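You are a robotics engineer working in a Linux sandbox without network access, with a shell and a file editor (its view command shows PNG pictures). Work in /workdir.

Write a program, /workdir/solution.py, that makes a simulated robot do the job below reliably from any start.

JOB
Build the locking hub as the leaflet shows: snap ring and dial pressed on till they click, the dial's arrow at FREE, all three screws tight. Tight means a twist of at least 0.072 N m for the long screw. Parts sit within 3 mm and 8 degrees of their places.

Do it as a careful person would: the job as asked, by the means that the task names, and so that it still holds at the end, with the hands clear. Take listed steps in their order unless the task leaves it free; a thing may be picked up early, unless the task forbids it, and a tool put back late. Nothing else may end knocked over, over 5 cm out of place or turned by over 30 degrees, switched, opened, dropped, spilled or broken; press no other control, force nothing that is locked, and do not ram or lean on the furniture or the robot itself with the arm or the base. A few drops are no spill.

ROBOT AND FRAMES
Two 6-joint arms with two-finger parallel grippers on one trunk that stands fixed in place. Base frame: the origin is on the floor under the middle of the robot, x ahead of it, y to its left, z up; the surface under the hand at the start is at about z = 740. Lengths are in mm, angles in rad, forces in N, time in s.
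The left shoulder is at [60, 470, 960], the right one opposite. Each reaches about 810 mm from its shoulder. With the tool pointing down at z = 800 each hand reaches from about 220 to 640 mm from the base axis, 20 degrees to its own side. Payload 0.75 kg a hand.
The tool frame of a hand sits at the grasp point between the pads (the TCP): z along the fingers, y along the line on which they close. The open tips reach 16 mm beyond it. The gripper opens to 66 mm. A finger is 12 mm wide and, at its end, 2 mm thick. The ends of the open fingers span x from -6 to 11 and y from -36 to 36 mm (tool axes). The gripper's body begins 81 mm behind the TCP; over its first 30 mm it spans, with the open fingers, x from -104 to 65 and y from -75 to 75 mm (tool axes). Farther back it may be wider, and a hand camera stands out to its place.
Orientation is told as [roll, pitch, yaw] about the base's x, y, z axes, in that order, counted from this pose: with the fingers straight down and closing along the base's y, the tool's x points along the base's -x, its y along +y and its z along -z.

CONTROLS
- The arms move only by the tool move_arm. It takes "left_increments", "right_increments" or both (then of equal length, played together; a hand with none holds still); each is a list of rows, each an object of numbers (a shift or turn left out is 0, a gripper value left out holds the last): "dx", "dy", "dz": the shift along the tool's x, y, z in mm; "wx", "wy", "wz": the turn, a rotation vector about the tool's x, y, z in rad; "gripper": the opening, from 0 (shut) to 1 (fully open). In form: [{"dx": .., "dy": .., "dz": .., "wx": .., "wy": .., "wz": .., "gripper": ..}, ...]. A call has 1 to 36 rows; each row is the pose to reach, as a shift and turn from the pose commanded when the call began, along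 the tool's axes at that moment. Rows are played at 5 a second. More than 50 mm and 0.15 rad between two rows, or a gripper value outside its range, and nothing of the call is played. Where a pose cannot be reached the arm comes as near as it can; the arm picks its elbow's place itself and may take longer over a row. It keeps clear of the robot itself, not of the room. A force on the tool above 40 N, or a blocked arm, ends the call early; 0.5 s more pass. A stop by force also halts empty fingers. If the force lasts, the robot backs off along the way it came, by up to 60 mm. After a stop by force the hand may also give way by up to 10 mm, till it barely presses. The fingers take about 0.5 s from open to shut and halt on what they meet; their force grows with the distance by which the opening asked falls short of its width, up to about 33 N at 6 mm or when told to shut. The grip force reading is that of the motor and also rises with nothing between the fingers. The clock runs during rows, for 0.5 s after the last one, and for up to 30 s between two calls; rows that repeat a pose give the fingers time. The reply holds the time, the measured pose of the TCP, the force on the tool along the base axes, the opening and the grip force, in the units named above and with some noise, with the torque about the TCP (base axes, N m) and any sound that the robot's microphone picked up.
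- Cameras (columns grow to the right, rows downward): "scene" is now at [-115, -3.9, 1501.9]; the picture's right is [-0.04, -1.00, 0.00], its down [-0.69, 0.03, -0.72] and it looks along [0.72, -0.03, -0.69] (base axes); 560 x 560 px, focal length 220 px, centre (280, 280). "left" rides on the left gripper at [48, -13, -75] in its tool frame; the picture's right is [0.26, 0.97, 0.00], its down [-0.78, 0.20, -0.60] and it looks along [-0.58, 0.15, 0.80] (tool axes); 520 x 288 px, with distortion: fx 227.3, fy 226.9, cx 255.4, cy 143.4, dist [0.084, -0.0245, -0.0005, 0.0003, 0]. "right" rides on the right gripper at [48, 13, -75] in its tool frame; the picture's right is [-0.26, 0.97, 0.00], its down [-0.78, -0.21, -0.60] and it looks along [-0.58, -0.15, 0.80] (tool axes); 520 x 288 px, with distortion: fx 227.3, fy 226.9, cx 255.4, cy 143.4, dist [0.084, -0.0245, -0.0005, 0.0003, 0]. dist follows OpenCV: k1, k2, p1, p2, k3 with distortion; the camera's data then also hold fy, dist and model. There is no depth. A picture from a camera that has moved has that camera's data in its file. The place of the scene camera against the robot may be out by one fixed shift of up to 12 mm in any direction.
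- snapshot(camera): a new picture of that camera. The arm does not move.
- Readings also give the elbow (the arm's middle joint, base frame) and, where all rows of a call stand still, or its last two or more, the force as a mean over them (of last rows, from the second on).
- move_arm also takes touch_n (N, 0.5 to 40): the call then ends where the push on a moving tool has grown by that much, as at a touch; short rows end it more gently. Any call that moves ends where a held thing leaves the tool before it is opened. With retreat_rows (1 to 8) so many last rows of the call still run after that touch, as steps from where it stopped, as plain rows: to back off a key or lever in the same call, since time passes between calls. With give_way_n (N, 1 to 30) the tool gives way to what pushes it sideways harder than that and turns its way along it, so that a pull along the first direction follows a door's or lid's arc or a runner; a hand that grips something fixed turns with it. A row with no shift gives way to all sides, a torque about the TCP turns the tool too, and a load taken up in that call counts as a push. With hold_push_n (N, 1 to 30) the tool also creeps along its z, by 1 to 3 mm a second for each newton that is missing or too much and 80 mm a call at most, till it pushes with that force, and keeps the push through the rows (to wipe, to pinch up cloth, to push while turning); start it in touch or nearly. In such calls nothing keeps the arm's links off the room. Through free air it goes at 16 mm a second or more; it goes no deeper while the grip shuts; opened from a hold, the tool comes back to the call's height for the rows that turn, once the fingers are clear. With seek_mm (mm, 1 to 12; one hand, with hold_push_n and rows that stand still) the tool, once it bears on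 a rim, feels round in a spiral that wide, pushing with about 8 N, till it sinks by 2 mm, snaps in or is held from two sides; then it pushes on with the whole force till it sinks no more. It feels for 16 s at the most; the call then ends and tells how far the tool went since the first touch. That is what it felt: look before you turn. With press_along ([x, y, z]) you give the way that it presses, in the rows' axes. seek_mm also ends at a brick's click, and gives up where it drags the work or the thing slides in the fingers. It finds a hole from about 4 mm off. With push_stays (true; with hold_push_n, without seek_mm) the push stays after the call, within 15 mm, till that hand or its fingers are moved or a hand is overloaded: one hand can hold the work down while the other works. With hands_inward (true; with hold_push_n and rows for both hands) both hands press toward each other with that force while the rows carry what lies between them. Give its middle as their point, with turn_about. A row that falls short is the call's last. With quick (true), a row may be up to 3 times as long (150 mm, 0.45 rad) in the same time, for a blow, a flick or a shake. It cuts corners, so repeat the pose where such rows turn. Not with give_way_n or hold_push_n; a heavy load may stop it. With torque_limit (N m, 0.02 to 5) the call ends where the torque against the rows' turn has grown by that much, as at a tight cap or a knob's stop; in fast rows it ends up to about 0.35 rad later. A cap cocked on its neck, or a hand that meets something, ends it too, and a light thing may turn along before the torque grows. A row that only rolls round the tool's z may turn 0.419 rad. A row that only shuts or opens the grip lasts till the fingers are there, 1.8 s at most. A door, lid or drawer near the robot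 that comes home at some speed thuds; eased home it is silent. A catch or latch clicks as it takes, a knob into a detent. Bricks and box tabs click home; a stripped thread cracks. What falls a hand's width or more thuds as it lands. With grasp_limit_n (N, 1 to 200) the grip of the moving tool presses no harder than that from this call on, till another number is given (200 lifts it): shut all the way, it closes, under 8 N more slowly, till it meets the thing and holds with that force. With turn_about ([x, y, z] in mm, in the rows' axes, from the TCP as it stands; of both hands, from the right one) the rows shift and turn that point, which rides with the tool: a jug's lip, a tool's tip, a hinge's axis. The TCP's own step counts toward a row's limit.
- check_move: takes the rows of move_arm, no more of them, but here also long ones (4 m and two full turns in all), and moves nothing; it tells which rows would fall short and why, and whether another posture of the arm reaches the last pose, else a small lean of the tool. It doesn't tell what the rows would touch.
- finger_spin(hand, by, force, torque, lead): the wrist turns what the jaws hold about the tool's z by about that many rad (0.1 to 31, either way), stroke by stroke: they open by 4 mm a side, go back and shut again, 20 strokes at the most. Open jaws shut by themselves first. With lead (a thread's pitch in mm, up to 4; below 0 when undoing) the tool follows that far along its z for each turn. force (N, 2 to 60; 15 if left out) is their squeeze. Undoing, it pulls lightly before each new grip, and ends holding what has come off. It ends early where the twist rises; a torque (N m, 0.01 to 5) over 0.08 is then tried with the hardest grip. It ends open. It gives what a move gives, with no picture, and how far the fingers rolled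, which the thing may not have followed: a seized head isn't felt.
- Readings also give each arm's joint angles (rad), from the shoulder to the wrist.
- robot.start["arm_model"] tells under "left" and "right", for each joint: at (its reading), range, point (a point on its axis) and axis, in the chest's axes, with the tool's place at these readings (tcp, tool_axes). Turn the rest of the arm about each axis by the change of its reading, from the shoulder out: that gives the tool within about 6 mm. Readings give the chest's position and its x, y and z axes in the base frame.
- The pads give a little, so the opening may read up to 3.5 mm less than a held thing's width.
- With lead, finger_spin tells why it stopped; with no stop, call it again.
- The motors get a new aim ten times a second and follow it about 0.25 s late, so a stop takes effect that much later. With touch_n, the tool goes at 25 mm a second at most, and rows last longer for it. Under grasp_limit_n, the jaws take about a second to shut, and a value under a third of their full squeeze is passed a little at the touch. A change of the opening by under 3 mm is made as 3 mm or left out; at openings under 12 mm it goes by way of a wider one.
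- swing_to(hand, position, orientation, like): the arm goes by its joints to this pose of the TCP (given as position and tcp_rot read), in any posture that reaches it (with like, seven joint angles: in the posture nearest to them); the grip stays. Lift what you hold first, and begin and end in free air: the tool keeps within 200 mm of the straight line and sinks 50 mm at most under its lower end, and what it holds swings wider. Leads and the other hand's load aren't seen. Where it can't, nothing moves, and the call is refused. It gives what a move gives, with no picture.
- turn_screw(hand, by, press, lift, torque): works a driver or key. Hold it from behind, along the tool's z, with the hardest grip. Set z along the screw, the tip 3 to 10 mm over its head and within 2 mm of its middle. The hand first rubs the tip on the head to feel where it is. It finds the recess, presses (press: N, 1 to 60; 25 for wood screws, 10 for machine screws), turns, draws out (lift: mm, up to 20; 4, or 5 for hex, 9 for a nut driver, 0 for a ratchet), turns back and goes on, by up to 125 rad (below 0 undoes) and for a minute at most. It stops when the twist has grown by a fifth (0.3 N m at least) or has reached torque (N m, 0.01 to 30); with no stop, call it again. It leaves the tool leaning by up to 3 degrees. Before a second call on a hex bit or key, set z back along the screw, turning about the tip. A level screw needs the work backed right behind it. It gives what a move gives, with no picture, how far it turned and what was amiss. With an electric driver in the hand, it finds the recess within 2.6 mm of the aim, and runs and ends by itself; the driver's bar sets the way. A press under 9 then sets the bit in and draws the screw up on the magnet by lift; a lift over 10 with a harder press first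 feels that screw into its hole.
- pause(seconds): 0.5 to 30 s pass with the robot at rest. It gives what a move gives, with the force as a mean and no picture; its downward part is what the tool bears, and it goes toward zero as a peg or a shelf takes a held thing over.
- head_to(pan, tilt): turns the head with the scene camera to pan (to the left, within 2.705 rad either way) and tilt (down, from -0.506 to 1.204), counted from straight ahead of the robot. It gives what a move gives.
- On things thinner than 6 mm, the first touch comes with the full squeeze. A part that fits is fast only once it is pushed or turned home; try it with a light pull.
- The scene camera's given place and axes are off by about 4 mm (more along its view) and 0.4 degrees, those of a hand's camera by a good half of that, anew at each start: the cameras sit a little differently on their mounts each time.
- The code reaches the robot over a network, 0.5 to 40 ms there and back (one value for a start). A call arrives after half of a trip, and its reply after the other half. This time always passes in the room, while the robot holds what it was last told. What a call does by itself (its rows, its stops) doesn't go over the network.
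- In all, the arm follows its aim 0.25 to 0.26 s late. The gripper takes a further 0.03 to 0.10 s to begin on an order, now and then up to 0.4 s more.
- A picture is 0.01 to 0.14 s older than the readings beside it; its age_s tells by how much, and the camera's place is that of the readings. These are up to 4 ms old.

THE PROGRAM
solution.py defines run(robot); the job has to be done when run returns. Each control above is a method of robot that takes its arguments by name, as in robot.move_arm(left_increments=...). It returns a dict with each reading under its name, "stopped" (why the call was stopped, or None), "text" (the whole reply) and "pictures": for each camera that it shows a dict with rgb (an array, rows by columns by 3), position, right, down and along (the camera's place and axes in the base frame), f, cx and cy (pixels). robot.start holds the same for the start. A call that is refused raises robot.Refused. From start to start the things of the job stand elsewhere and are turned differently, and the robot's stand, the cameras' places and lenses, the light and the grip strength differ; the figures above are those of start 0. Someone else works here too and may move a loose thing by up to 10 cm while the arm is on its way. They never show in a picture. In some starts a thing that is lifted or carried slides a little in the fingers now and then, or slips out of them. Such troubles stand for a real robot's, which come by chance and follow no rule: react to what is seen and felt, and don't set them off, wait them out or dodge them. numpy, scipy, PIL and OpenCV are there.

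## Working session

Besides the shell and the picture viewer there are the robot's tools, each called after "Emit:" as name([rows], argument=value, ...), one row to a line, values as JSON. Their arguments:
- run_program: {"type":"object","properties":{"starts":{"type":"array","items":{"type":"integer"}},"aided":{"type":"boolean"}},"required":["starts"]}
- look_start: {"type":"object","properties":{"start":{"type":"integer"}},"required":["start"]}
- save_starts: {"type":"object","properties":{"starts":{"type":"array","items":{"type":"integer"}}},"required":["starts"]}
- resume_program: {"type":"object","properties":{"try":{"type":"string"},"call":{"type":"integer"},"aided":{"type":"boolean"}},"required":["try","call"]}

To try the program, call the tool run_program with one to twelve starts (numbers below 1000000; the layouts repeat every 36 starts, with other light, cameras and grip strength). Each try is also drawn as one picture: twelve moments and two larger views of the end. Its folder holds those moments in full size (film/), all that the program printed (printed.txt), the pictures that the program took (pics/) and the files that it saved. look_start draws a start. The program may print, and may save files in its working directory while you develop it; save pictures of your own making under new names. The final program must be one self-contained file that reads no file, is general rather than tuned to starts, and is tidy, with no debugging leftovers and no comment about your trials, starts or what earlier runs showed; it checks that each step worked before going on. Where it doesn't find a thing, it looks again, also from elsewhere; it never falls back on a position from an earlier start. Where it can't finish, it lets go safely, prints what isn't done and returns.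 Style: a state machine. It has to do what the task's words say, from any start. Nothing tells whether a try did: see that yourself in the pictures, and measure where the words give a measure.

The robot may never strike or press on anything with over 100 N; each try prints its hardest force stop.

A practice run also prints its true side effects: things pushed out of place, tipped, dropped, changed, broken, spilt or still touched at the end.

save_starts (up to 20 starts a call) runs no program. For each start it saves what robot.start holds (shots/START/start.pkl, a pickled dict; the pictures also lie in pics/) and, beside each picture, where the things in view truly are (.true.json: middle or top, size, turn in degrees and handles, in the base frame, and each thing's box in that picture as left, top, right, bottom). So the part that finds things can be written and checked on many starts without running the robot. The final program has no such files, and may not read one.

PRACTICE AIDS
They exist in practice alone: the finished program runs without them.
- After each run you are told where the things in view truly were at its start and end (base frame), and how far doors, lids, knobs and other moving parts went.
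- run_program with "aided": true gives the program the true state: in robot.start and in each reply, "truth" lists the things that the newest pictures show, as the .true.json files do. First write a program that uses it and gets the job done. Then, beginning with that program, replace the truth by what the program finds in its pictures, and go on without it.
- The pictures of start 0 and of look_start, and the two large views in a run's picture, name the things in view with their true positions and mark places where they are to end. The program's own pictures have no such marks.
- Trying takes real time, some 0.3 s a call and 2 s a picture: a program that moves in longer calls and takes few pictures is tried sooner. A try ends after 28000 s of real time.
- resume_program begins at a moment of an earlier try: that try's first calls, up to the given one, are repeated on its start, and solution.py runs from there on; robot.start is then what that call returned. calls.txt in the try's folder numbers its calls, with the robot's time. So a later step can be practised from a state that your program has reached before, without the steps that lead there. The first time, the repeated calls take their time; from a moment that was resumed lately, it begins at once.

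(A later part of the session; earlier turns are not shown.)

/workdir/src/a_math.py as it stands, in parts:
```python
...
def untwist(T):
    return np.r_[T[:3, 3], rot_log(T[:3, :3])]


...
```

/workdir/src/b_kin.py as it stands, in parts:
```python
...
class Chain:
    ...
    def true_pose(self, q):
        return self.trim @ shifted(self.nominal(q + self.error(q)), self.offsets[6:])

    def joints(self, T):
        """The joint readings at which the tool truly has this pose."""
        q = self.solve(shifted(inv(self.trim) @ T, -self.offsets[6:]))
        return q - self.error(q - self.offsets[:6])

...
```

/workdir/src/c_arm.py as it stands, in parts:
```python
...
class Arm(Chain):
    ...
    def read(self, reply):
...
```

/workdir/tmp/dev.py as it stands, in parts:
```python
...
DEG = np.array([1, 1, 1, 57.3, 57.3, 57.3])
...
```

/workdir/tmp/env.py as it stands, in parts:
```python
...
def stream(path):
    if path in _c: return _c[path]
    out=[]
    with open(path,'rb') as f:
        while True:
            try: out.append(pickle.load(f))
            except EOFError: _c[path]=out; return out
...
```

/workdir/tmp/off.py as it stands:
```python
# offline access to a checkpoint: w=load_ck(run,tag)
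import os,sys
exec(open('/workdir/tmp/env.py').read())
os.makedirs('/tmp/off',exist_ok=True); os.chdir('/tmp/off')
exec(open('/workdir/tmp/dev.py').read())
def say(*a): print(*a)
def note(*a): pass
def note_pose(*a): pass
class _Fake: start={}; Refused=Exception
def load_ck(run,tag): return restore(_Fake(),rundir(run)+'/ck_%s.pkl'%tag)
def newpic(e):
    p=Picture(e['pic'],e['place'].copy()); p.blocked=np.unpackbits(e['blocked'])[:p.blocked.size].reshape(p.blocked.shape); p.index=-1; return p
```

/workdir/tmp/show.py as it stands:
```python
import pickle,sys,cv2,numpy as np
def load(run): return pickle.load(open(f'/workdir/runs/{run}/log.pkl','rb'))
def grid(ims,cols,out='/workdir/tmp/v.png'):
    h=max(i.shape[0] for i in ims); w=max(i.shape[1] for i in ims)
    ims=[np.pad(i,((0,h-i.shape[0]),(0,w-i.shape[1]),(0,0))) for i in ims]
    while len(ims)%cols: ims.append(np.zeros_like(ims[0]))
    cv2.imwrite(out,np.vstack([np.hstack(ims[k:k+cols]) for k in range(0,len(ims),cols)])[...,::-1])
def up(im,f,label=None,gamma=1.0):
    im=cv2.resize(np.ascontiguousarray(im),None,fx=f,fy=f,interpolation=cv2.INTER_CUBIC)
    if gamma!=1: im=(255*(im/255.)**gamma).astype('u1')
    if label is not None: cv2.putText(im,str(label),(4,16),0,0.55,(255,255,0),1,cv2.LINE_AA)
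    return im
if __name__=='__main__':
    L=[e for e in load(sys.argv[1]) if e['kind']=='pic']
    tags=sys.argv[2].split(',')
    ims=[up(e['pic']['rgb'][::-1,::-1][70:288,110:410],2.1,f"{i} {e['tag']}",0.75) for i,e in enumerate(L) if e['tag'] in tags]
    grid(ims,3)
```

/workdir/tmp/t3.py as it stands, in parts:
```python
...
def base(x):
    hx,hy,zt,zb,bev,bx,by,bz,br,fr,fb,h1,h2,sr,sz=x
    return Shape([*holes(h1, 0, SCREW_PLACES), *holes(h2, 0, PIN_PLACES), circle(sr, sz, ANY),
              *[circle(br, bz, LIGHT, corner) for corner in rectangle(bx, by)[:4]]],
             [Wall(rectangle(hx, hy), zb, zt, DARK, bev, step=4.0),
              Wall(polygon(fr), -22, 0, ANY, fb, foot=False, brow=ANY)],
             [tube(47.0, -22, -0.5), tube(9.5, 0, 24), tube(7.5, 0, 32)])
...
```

View /workdir/tmp/v.png

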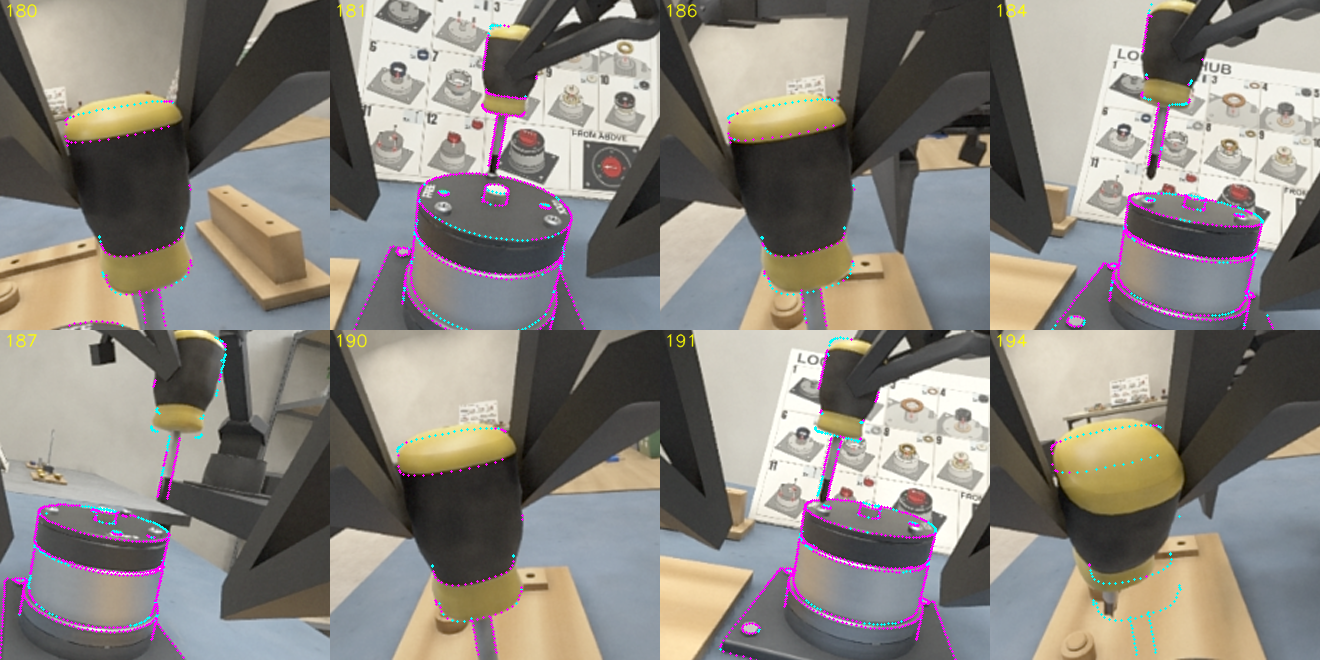

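```bash
cd /workdir && echo "#### 2"; sed -n '85,104p;138,182p;305,314p' runs/045_start2/dbg.txt | grep -v "^    push [03] \|calibrated\|approach\|stroke" | cut -c1-200; echo "#### 7"; sed -n '251,265p' runs/045_start7/dbg.txt | cut -c1-220
```

```text
#### 2
PLAN dowel pin left worth 2.29 lean 0.10 heading -10 turn 0 None False t 182
  first pic 34 score 0.62 [-1.8  4.8 -0.1  0.   0.1 -0. ] TRUE 602 339 z740..766 yaw 218 tilt 0
  second pic 35 score [0.74 0.79] [ 1.1  0.3 -2.4 -0.1  0.1  3.5] [605.74 335.41 737.5 ]
  miss [ 0.36 -1.75  1.38]
  width 6.5 force 32.7
  hand pics [36] part [0.92] hub [] w 6.5 slid [ 0.7 -0.3  0.2 -0.   1.2 -0. ]
== h1 call 132 t 206 real 252
  hub right pic 37 score 0.74 [ 0.27  1.5  -0.34  0.18 -0.02  0.26]
  hand pics [38, 39] part [0.55 0.81] hub [0.89 0.71] w 6.5 slid [-0.4 -0.2  1.2  0.   1.2 -0. ]
    off [ 2.   3.3 11.4  0.9  0.9  0.2] cams [ 0.4 -0.  -0.6 -0.1 -0.  -0. ] [-0.4  0.4 -0.  -0.  -0.   0. ] TRUE 473 62 z781..807 yaw 1 tilt 2
  hand pics [40, 41] part [0.64 0.79] hub [0.81 0.71] w 6.5 slid [-1.5 -0.2  2.  -0.9 -2.2  0. ]
    off [-0.9 -1.3 -0.3 -1.  -2.1 -0.1] cams [ 0.2 -0.   0.2  0.   0.  -0. ] [ 0.1 -0.1 -0.1  0.   0.   0. ] TRUE 471 58 z767..793 yaw 1 tilt 3
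  hand pics [52, 53] part [0.37 0.53] hub [0.77 0.69] w 6.5 slid [ 0.5 -0.3 -0.1 -0.6 -1.3  0. ]
    off [ 1.5 -1.6 -0.6 -1.  -1.7 -0. ] cams [ 0.1 -0.1 -0.   0.  -0.1  0. ] [ 0.1 -0.   0.2  0.  -0.  -0. ] TRUE 476 59 z770..797 yaw 2 tilt 8
TROUBLE the dowel pin does not go in
  hand pics [54] part [0.28] hub [] w 6.5 slid [-0.9  0.3 -0.5 -0.2 -0.9  0. ]
PLAN dowel pin left worth 2.33 lean 0.28 heading 80 turn 300 None False t 318
  first pic 55 score 0.79 [ 5.9  1.1 -0.  -0.1  0.  -0. ] TRUE 291 -97 z740..766 yaw 263 tilt 0
  second pic 56 score [0.88 0.78] [-0.2  1.5 -1.6 -0.1  0.1  1.3] [294.05 -98.78 738.36]
  miss [-0.58  0.74  0.9 ]
  width 6.5 force 32.6
  hand pics [57] part [0.83] hub [] w 6.5 slid [ 0.2 -0.   0.1 -1.4 -0.  -0. ]
== h1 call 226 t 335 real 414
TROUBLE the hand was stopped on its way
  hand pics [58] part [0.65] hub [] w 6.5 slid [-0.  -0.2  0.3 -1.4  0.3 -0. ]
PLAN dowel pin left worth 2.62 lean 0.20 heading 140 turn 140 None False t 364
  first pic 59 score 0.43 [ 2.8 -3.6  0.  -0.1  0.1  0. ] TRUE 263 71 z740..766 yaw 2 tilt 0
TROUBLE the dowel pin is not where it was
SEARCH dowel pin [263.  71. 740.] TRUE 263 71 z740..766 yaw 2 tilt 0
PLAN dowel pin right worth 2.33 lean 0.54 heading 100 turn 310 None False t 386
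TROUBLE the hand was stopped on its way
SEARCH dowel pin [263.  71. 740.] TRUE 263 71 z740..766 yaw 2 tilt 0
PLAN dowel pin right worth 2.48 lean 0.66 heading 40 turn 10 None False t 400
  first pic 60 score 0.53 [-0.5 -3.6 -1.   0.1  0.1 -0. ] TRUE 263 71 z740..766 yaw 2 tilt 0
TROUBLE the dowel pin is not where it was
SEARCH dowel pin [263.  71. 740.] TRUE 263 71 z740..766 yaw 2 tilt 0
PLAN dowel pin left worth 2.97 lean 0.42 heading 30 turn 230 None False t 413
  first pic 61 score 0.92 [ 4.9 -2.4 -1.9 -0.1 -0.   0. ] TRUE 263 71 z740..766 yaw 2 tilt 0
    push 6 [ 0.07 -1.61  5.95] F [ 3.  0. 13.] w 37.1 
== i3 call 450 t 670 real 807
  inspect pics [101, 102] part [0.78 0.12] hub [0.9  0.27] off [-0.1 -0.3  4.8  0.9 -3.4  0.1] TRUE 445 85 z774..794 yaw 1 tilt 0
== n3 call 456 t 676 real 817
  JUDGE not seated [-0.1 -0.3  4.8  0.9 -3.4  0.1]
PLAN drive gear left worth 2.36 lean 0.00 heading 110 turn 240 None False t 676
TROUBLE the hand was stopped on its way
#### 7
PLAN nylon cam right worth 1.68 lean 0.94 heading -80 turn 120 None False t 524
  first pic 100 score 0.82 [ 11.  -11.1   0.2  -0.3   0.1   0. ] TRUE 458 -269 z740..766 yaw 215 tilt 0
  second pic 101 score [0.68 0.73] [ 0.8  2.9  1.3  0.5  0.1 -4.5] [ 443.57 -269.04  741.41]
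   approach 0 [-0.48 -0.    1.  ]
  miss [14.73 18.97  0.21]
  width 0.0 force 22.2
TROUBLE the fingers missed the nylon cam
SEARCH nylon cam [ 458. -269.  740.] TRUE 458 -269 z740..766 yaw 215 tilt 0
PLAN nylon cam right worth 1.74 lean 0.94 heading 80 turn 320 None False t 552
  first pic 102 score 0.82 [14.5 -0.3  1.5  0.3 -0.5 -0. ] TRUE 458 -269 z740..766 yaw 215 tilt 0
  [380] TEXT: right hand out of reach, approached as far as the arm can: row 1 (row 1: joint 2 at its end (1 is at the shoulder); short by 16.0 mm and 0.035 rad)
TROUBLE the hand was stopped on its way
  [383] TEXT: right hand out of reach, approached as far as the arm can: row 1 (row 1: joint 2 at its end (1 is at the shoulder); short by 16.0 mm and 0.035 rad)
  [385] TEXT: right hand out of reach, approached as far as the arm can: row 1 (row 1: joint 2 at its end (1 is at the shoulder); short by 17.0 mm and 0.052 rad)
TROUBLE the hand was stopped on its way
```

```bash
cd /workdir && grep -h "TEXT\|STOPPED" runs/045_start*/dbg.txt | grep -v "heard: snap$\|torque grew" | sed 's/out of reach, approached as far as the arm can/OOR/; s/(1 is at the shoulder)//' | cut -c1-175; python3 - <<'EOF'
exec(open('/workdir/tmp/env.py').read())
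st=pickle.load(open('/workdir/shots/0/start.pkl','rb'))
print([np.round(j['range'],2) for j in st['arm_model']['right']['joints']] if 'joints' in st['arm_model']['right'] else st['arm_model']['right'])
M=stream('/workdir/runs/045_start7/moves.pkl')
for m in M:
    if 363<=m['call']<=380: print(m['call'],m['side'],m['n'],m['free'],m['stop'],'goal',m['goal'],'q',m['q'],m['err'])
EOF
```

```text
  [199] STOPPED: stopped in row 4 (right hand): the held thing left the tool; the commanded pose is now the measured one
  [285] TEXT: right hand OOR: row 1 (row 1: the arm can't take that pose from this posture; short by 5.0 mm and 0.035 rad)
  [229] TEXT: right hand OOR: row 15 (row 15: the arm would meet the other arm; short by 5.0 mm and 0.0 rad)
  [253] TEXT: right hand OOR: row 17 (row 17: the arm would meet the robot's body; short by 11.0 mm and 0.035 rad)
  [457] TEXT: right hand OOR: row 8 (row 8: the arm would meet the other arm; short by 24.0 mm and 0.122 rad)
  [782] STOPPED: stopped in row 3 (right hand): the force on the tool passed its limit at 40 N (the readings are from after the stop); the commanded pose is now the me
  [889] STOPPED: stopped in row 22 (right hand): the force on the tool passed its limit at 40 N (the readings are from after the stop); the commanded pose is now the m
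  [371] STOPPED: stopped in row 4 (right hand): the held thing left the tool; the commanded pose is now the measured one
  [380] TEXT: right hand OOR: row 1 (row 1: joint 2 at its end ; short by 16.0 mm and 0.035 rad)
  [383] TEXT: right hand OOR: row 1 (row 1: joint 2 at its end ; short by 16.0 mm and 0.035 rad)
  [385] TEXT: right hand OOR: row 1 (row 1: joint 2 at its end ; short by 17.0 mm and 0.052 rad)
  [388] TEXT: right hand OOR: row 1 (row 1: joint 2 at its end ; short by 16.0 mm and 0.035 rad)
  [390] TEXT: right hand OOR: row 1 (row 1: joint 2 at its end ; short by 16.0 mm and 0.052 rad)
  [393] TEXT: right hand OOR: row 1 (row 1: joint 2 at its end ; short by 15.0 mm and 0.035 rad)
  [395] TEXT: right hand OOR: row 1 (row 1: joint 2 at its end ; short by 16.0 mm and 0.052 rad)
  [398] TEXT: right hand OOR: row 1 (row 1: joint 2 at its end ; short by 15.0 mm and 0.035 rad)
  [400] TEXT: right hand OOR: row 1 (row 1: joint 2 at its end ; short by 14.0 mm and 0.052 rad)
  [454] STOPPED: stopped in row 1 (left hand): the force on the tool passed its limit at 40 N (the readings are from after the stop); the commanded pose is now the mea
  [502] STOPPED: stopped in row 1 (left hand): the force on the tool passed its limit at 40 N (the readings are from after the stop); the commanded pose is now the mea
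  [829] STOPPED: stopped in row 1 (left hand): the force on the tool passed its limit at 46 N (the readings are from after the stop); the commanded pose is now the mea
  [830] STOPPED: stopped in row 1 (left hand): the force on the tool passed its limit at 40 N (the readings are from after the stop); the commanded pose is now the mea
  [832] STOPPED: stopped in row 14 (left hand): the held thing left the tool; the commanded pose is now the measured one
{'at': [0.88, 0.14364, 0.0, 1.28125, -0.00175, 1.73311, 0.87458], 'range': [[-3.05433, 3.05433], [-1.81514, 1.22173], [0.0, 0.0], [0.03491, 3.10669], [-3.05433, 3.05433], [-1.8326, 2.19911], [-3.05433, 3.05433]], 'point': [[60.0, -470.0, -48.1], [60.0, -470.0, 0.0], [60.0, -470.0, 0.0], [124.9, -391.5, 288.4], [251.0, -239.0, 317.5], [314.0, -162.7, 332.1], [313.0, -164.1, 227.3]], 'axis': [[0.0, 0.0, 1.0], [-0.7708, 0.6371, 0.0], [0.0, 0.0, 0.0], [-0.7708, 0.6371, 0.0], [0.6303, 0.7626, 0.1455], [-0.7706, 0.6373, -0.0017], [-0.009, -0.0135, -0.9999]], 'slides': [False, False, False, False, False, False, False], 'tcp': [312.3, -165.4, 132.3], 'tool_axes': [[-1.0, -0.0043, 0.0083], [-0.0044, 0.9999, -0.0135], [-0.0082, -0.0135, -0.9999]]}
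363 right 17 True None goal [ 0.05  1.03  1.01  0.69  1.77 -2.41] q [ 0.05  1.04  1.02  0.7   1.78 -2.41] [-1.96  3.04 -0.59]
365 right 6 True None goal [ 0.18  0.98  1.1   0.78  1.68 -2.33] q [ 0.18  0.98  1.09  0.78  1.68 -2.33] [ 1.14 -0.77 -1.57]
366 right 4 True None goal [ 0.19  1.02  1.08  0.76  1.67 -2.34] q [ 0.19  1.02  1.07  0.76  1.67 -2.34] [ 0.85  0.13 -0.36]
369 right 8 True None goal [ 0.18  1.06  1.06  0.76  1.65 -2.36] q [ 0.19  1.06  1.06  0.75  1.66 -2.36] [-0.34 -0.13  1.  ]
370 right 4 True None goal [ 0.18  1.07  1.07  0.76  1.63 -2.38] q [ 0.18  1.06  1.08  0.76  1.63 -2.38] [-0.56 -0.29  0.62]
374 right 6 True None goal [ 0.22  1.08  0.92  0.77  1.72 -2.25] q [ 0.22  1.08  0.93  0.77  1.71 -2.25] [-0.98 -0.24 -2.78]
375 left 3 True None goal [ 0.27 -0.32  2.2   0.01  1.21  0.08] q [ 0.26 -0.31  2.2   0.01  1.21  0.08] [-0.33  0.47 -3.87]
376 right 24 True None goal [ 0.31 -0.19  2.07  0.04  1.26  0.11] q [ 0.31 -0.22  2.08  0.04  1.26  0.11] [-1.02 -1.45  5.51]
378 right 22 True None goal [ 0.85  1.16  0.75 -0.79  1.67  2.07] q [ 0.85  1.18  0.73 -0.79  1.68  2.06] [ 0.11 -1.96 -6.62]
380 right 16 True out of reach goal [ 0.8   0.84  1.37 -0.82  1.45  2.26] q [ 0.85  1.22  0.64 -0.79  1.7   2.  ] [ 40.64  80.66 -15.42]
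```

```bash
cd /workdir && cat > tmp/t7.py <<'EOF'
exec(open('/workdir/tmp/off.py').read())
w=load_ck('045_start7','c8'); arm=w.arms[1]
q=np.array([0.18,1.07,1.07,0.76,1.63,-2.38]); T=arm.true_pose(q); print(T[:3,3],arm.joints(T)-q,untwist(arm.trim)*DEG,arm.offsets)
P=stream('/workdir/runs/045_start7/pics.pkl'); print(P[101]['tool'][:3,3],P[101]['q'])
EOF
python3 tmp/t7.py; sed -n 360,373p runs/045_start7/calls.txt | cut -c1-150; echo; grep -n -B9 -A3 "held thing left" runs/045_start[049]/dbg.txt | grep -v "push [03] " | cut -c15-190
```

```text
[ 464.8  -255.83  773.48] [ 0.04  0.09 -0.2   0.    0.07  0.11] [-2.66 -9.07 -5.19  0.1  -0.54  0.22] [  0.01   0.01   0.    -0.04   0.01   0.02 -12.08   0.76   8.08]
[ 464.58 -251.62  798.09] [ 0.19  1.02  1.07  0.76  1.67 -2.34]
360 524.1 s snapshot
361 524.2 s snapshot
362 529.0 s move_arm
363 532.9 s move_arm
364 532.9 s snapshot
365 534.7 s move_arm
366 536.0 s move_arm
367 536.0 s snapshot
368 537.1 s move_arm
369 539.2 s move_arm
370 540.5 s move_arm
371 541.8 s move_arm
372 543.0 s move_arm
373 544.3 s move_arm

0/dbg.txt-126-  second pic 47 score [0.82 0.  ] [ 0.   0.   0.2 -0.1 -0.   0.3] [330.18  14.87 744.98]
0/dbg.txt-127-TROUBLE the two views of the drive gear do not agree
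0/dbg.txt-128-SEARCH drive gear [298. -62. 740.] TRUE 298 -62 z740..760 yaw 51 tilt 0
0/dbg.txt-129-PLAN drive gear right worth 2.27 lean 0.20 heading 80 turn 300 None False t 286
0/dbg.txt-130-  first pic 48 score 0.78 [-2.6 -2.2  4.5  0.   0.4 -0.1] TRUE 298 -62 z740..760 yaw 51 tilt 0
0/dbg.txt-131-  second pic 49 score [0.78 0.7 ] [-0.7 -0.5  1.  -0.3  0.1 -0.1] [297.93 -66.22 745.51]
0/dbg.txt-132-   approach 0 [ 0.16 -0.07 -0.77]
0/dbg.txt-133-  miss [-0.22  0.77 -0.52]
0/dbg.txt-134-  width 36.9 force 33.3
0/dbg.txt:135:  [199] STOPPED: stopped in row 4 (right hand): the held thing left the tool; the commanded pose is now the measured one
0/dbg.txt-136-TROUBLE the hand did not come up freely
0/dbg.txt-137-SEARCH drive gear [304. -61. 740.] TRUE 304 -61 z740..760 yaw 51 tilt 0
0/dbg.txt-138-PLAN drive gear right worth 2.25 lean 0.20 heading 10 turn 0 None False t 313

4/dbg.txt-248-PLAN hub body right worth 2.26 lean 0.28 heading 80 turn 0 None False t 503
4/dbg.txt-249-  first pic 92 score 0.77 [-0.7 -1.9  0.3  0.  -0.5 -0.4] TRUE 353 -359 z740..774 yaw 0 tilt 0
4/dbg.txt-250-  second pic 93 score [0.77 0.8 ] [-0.4 -0.   0.4  0.   0.   0. ] [ 357.19 -361.49  740.66]
4/dbg.txt-251-   approach 0 [ 0.37  0.36 -0.63]
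4/dbg.txt-252-  miss [ 0.92 -0.34  0.11]
4/dbg.txt-253-  width 15.0 force 27.7
4/dbg.txt:254:  [371] STOPPED: stopped in row 4 (right hand): the held thing left the tool; the commanded pose is now the measured one
4/dbg.txt-255-TROUBLE the hand did not come up freely
4/dbg.txt-256-SEARCH hub body [ 353. -361.  740.] TRUE 353 -361 z740..774 yaw -2 tilt 0
4/dbg.txt-257-PLAN hub body right worth 2.24 lean 0.28 heading 80 turn 0 None False t 531

9/dbg.txt-524-    turn owed 8.6 m0 [3.7 3.3 0.9] m1 [-0.2 -1.7  2.2] w 0.0 F [-4.  6.  9.]
9/dbg.txt-525-    turn owed 7.2 m0 [-0.2  0.5  1.1] m1 [-0.1 -1.8  0.7] w 8.0 F [-5.  6. 10.]
9/dbg.txt-526-    turn owed 5.7 m0 [2.  2.2 0.8] m1 [ 0.2 -2.2  0.7] w 8.0 F [-6.  8. 12.]
9/dbg.txt-527-    turn owed 4.3 m0 [ 0.5 -0.1  0.9] m1 [-0.1 -1.9  0.8] w 8.0 F [-5.  7. 11.]
9/dbg.txt-528-    turn owed 2.9 m0 [2.5 2.5 1. ] m1 [-0.1 -1.5  0.9] w 8.0 F [-3.  6. 11.]
9/dbg.txt-529-    turn owed 2.9 m0 [-3.2 -4.7  0.8] m1 [-2.1  2.2  1. ] w 3.4 F [-15.  16.  16.]
9/dbg.txt-530-  [829] STOPPED: stopped in row 1 (left hand): the force on the tool passed its limit at 46 N (the readings are from after the stop); the commanded pose is now th
9/dbg.txt-531-  [830] STOPPED: stopped in row 1 (left hand): the force on the tool passed its limit at 40 N (the readings are from after the stop); the commanded pose is now th
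9/dbg.txt-532-    turn owed 2.9 m0 [-8.4  1.1  1.2] m1 [-6.4  1.9  1.5] w 10.6 F [ 1. -1.  0.]
9/dbg.txt:533:  [832] STOPPED: stopped in row 14 (left hand): the held thing left the tool; the commanded pose is now the measured one
9/dbg.txt-534-    turn owed 2.9 m0 [-1.6 -8.   2.7] m1 [1.4 6.5 2.3] w 0.0 F [-9.  5.  1.]
9/dbg.txt-535-    TRUE 582 35 z764..828 yaw 16 tilt 0
9/dbg.txt-536-== r10 call 835 t 1392 real 2967
```

```bash
cd /workdir && cat > tmp/t7.py <<'EOF'
exec(open('/workdir/tmp/off.py').read())
for tag in ('c5','c7','n7','c8'):
    w=load_ck('045_start7',tag)
    print(tag,[float('%.1e'%abs(T[:3,:3]@T[:3,:3].T-np.eye(3)).max()) for T in (w.arms[0].trim,w.arms[1].trim,w.arms[1].mount,w.base.pose,w.fitted[-1].pose,w.parts[8].pose,w.arms[1].command)])
EOF
python3 tmp/t7.py; grep -ln "check_move" tmp/*.py old/*.py 2>/dev/null | head; grep -h -i -m3 "fall short\|would reach\|every row\|all rows" runs/00*/printed.txt | head -8 | cut -c1-400
```

```text
c5 [6.2e-14, 1.4e-06, 2.2e-16, 1.1e-16, 1.1e-16, 2e-17, 2.2e-16]
c7 [2e-14, 0.001, 2.2e-16, 4.7e-24, 4.7e-24, 2e-17, 2.2e-16]
n7 [1e-14, 0.027, 2.2e-16, 1.5e-24, 4.7e-24, 2e-17, 2.2e-16]
c8 [1e-14, 0.027, 2.2e-16, 1.5e-24, 1.5e-24, 2e-17, 2.2e-16]
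```

```bash
cd /workdir && wc src/*.py tmp/dev.py
```

```text
  103   291  2140 src/a_math.py
  109   716  5060 src/b_kin.py
  204  1296 10544 src/c_arm.py
   88   583  4197 src/d_camera.py
  279  1956 14747 src/d_fit.py
  132  1015  7970 src/e_shapes.py
  130   936  6423 src/f_plan.py
  269  1998 16333 src/h_work.py
    4     3    32 src/i_survey.py
  448  2564 23321 src/k_job.py
  141   975  7898 tmp/dev.py
 1907 12333 98665 total
```

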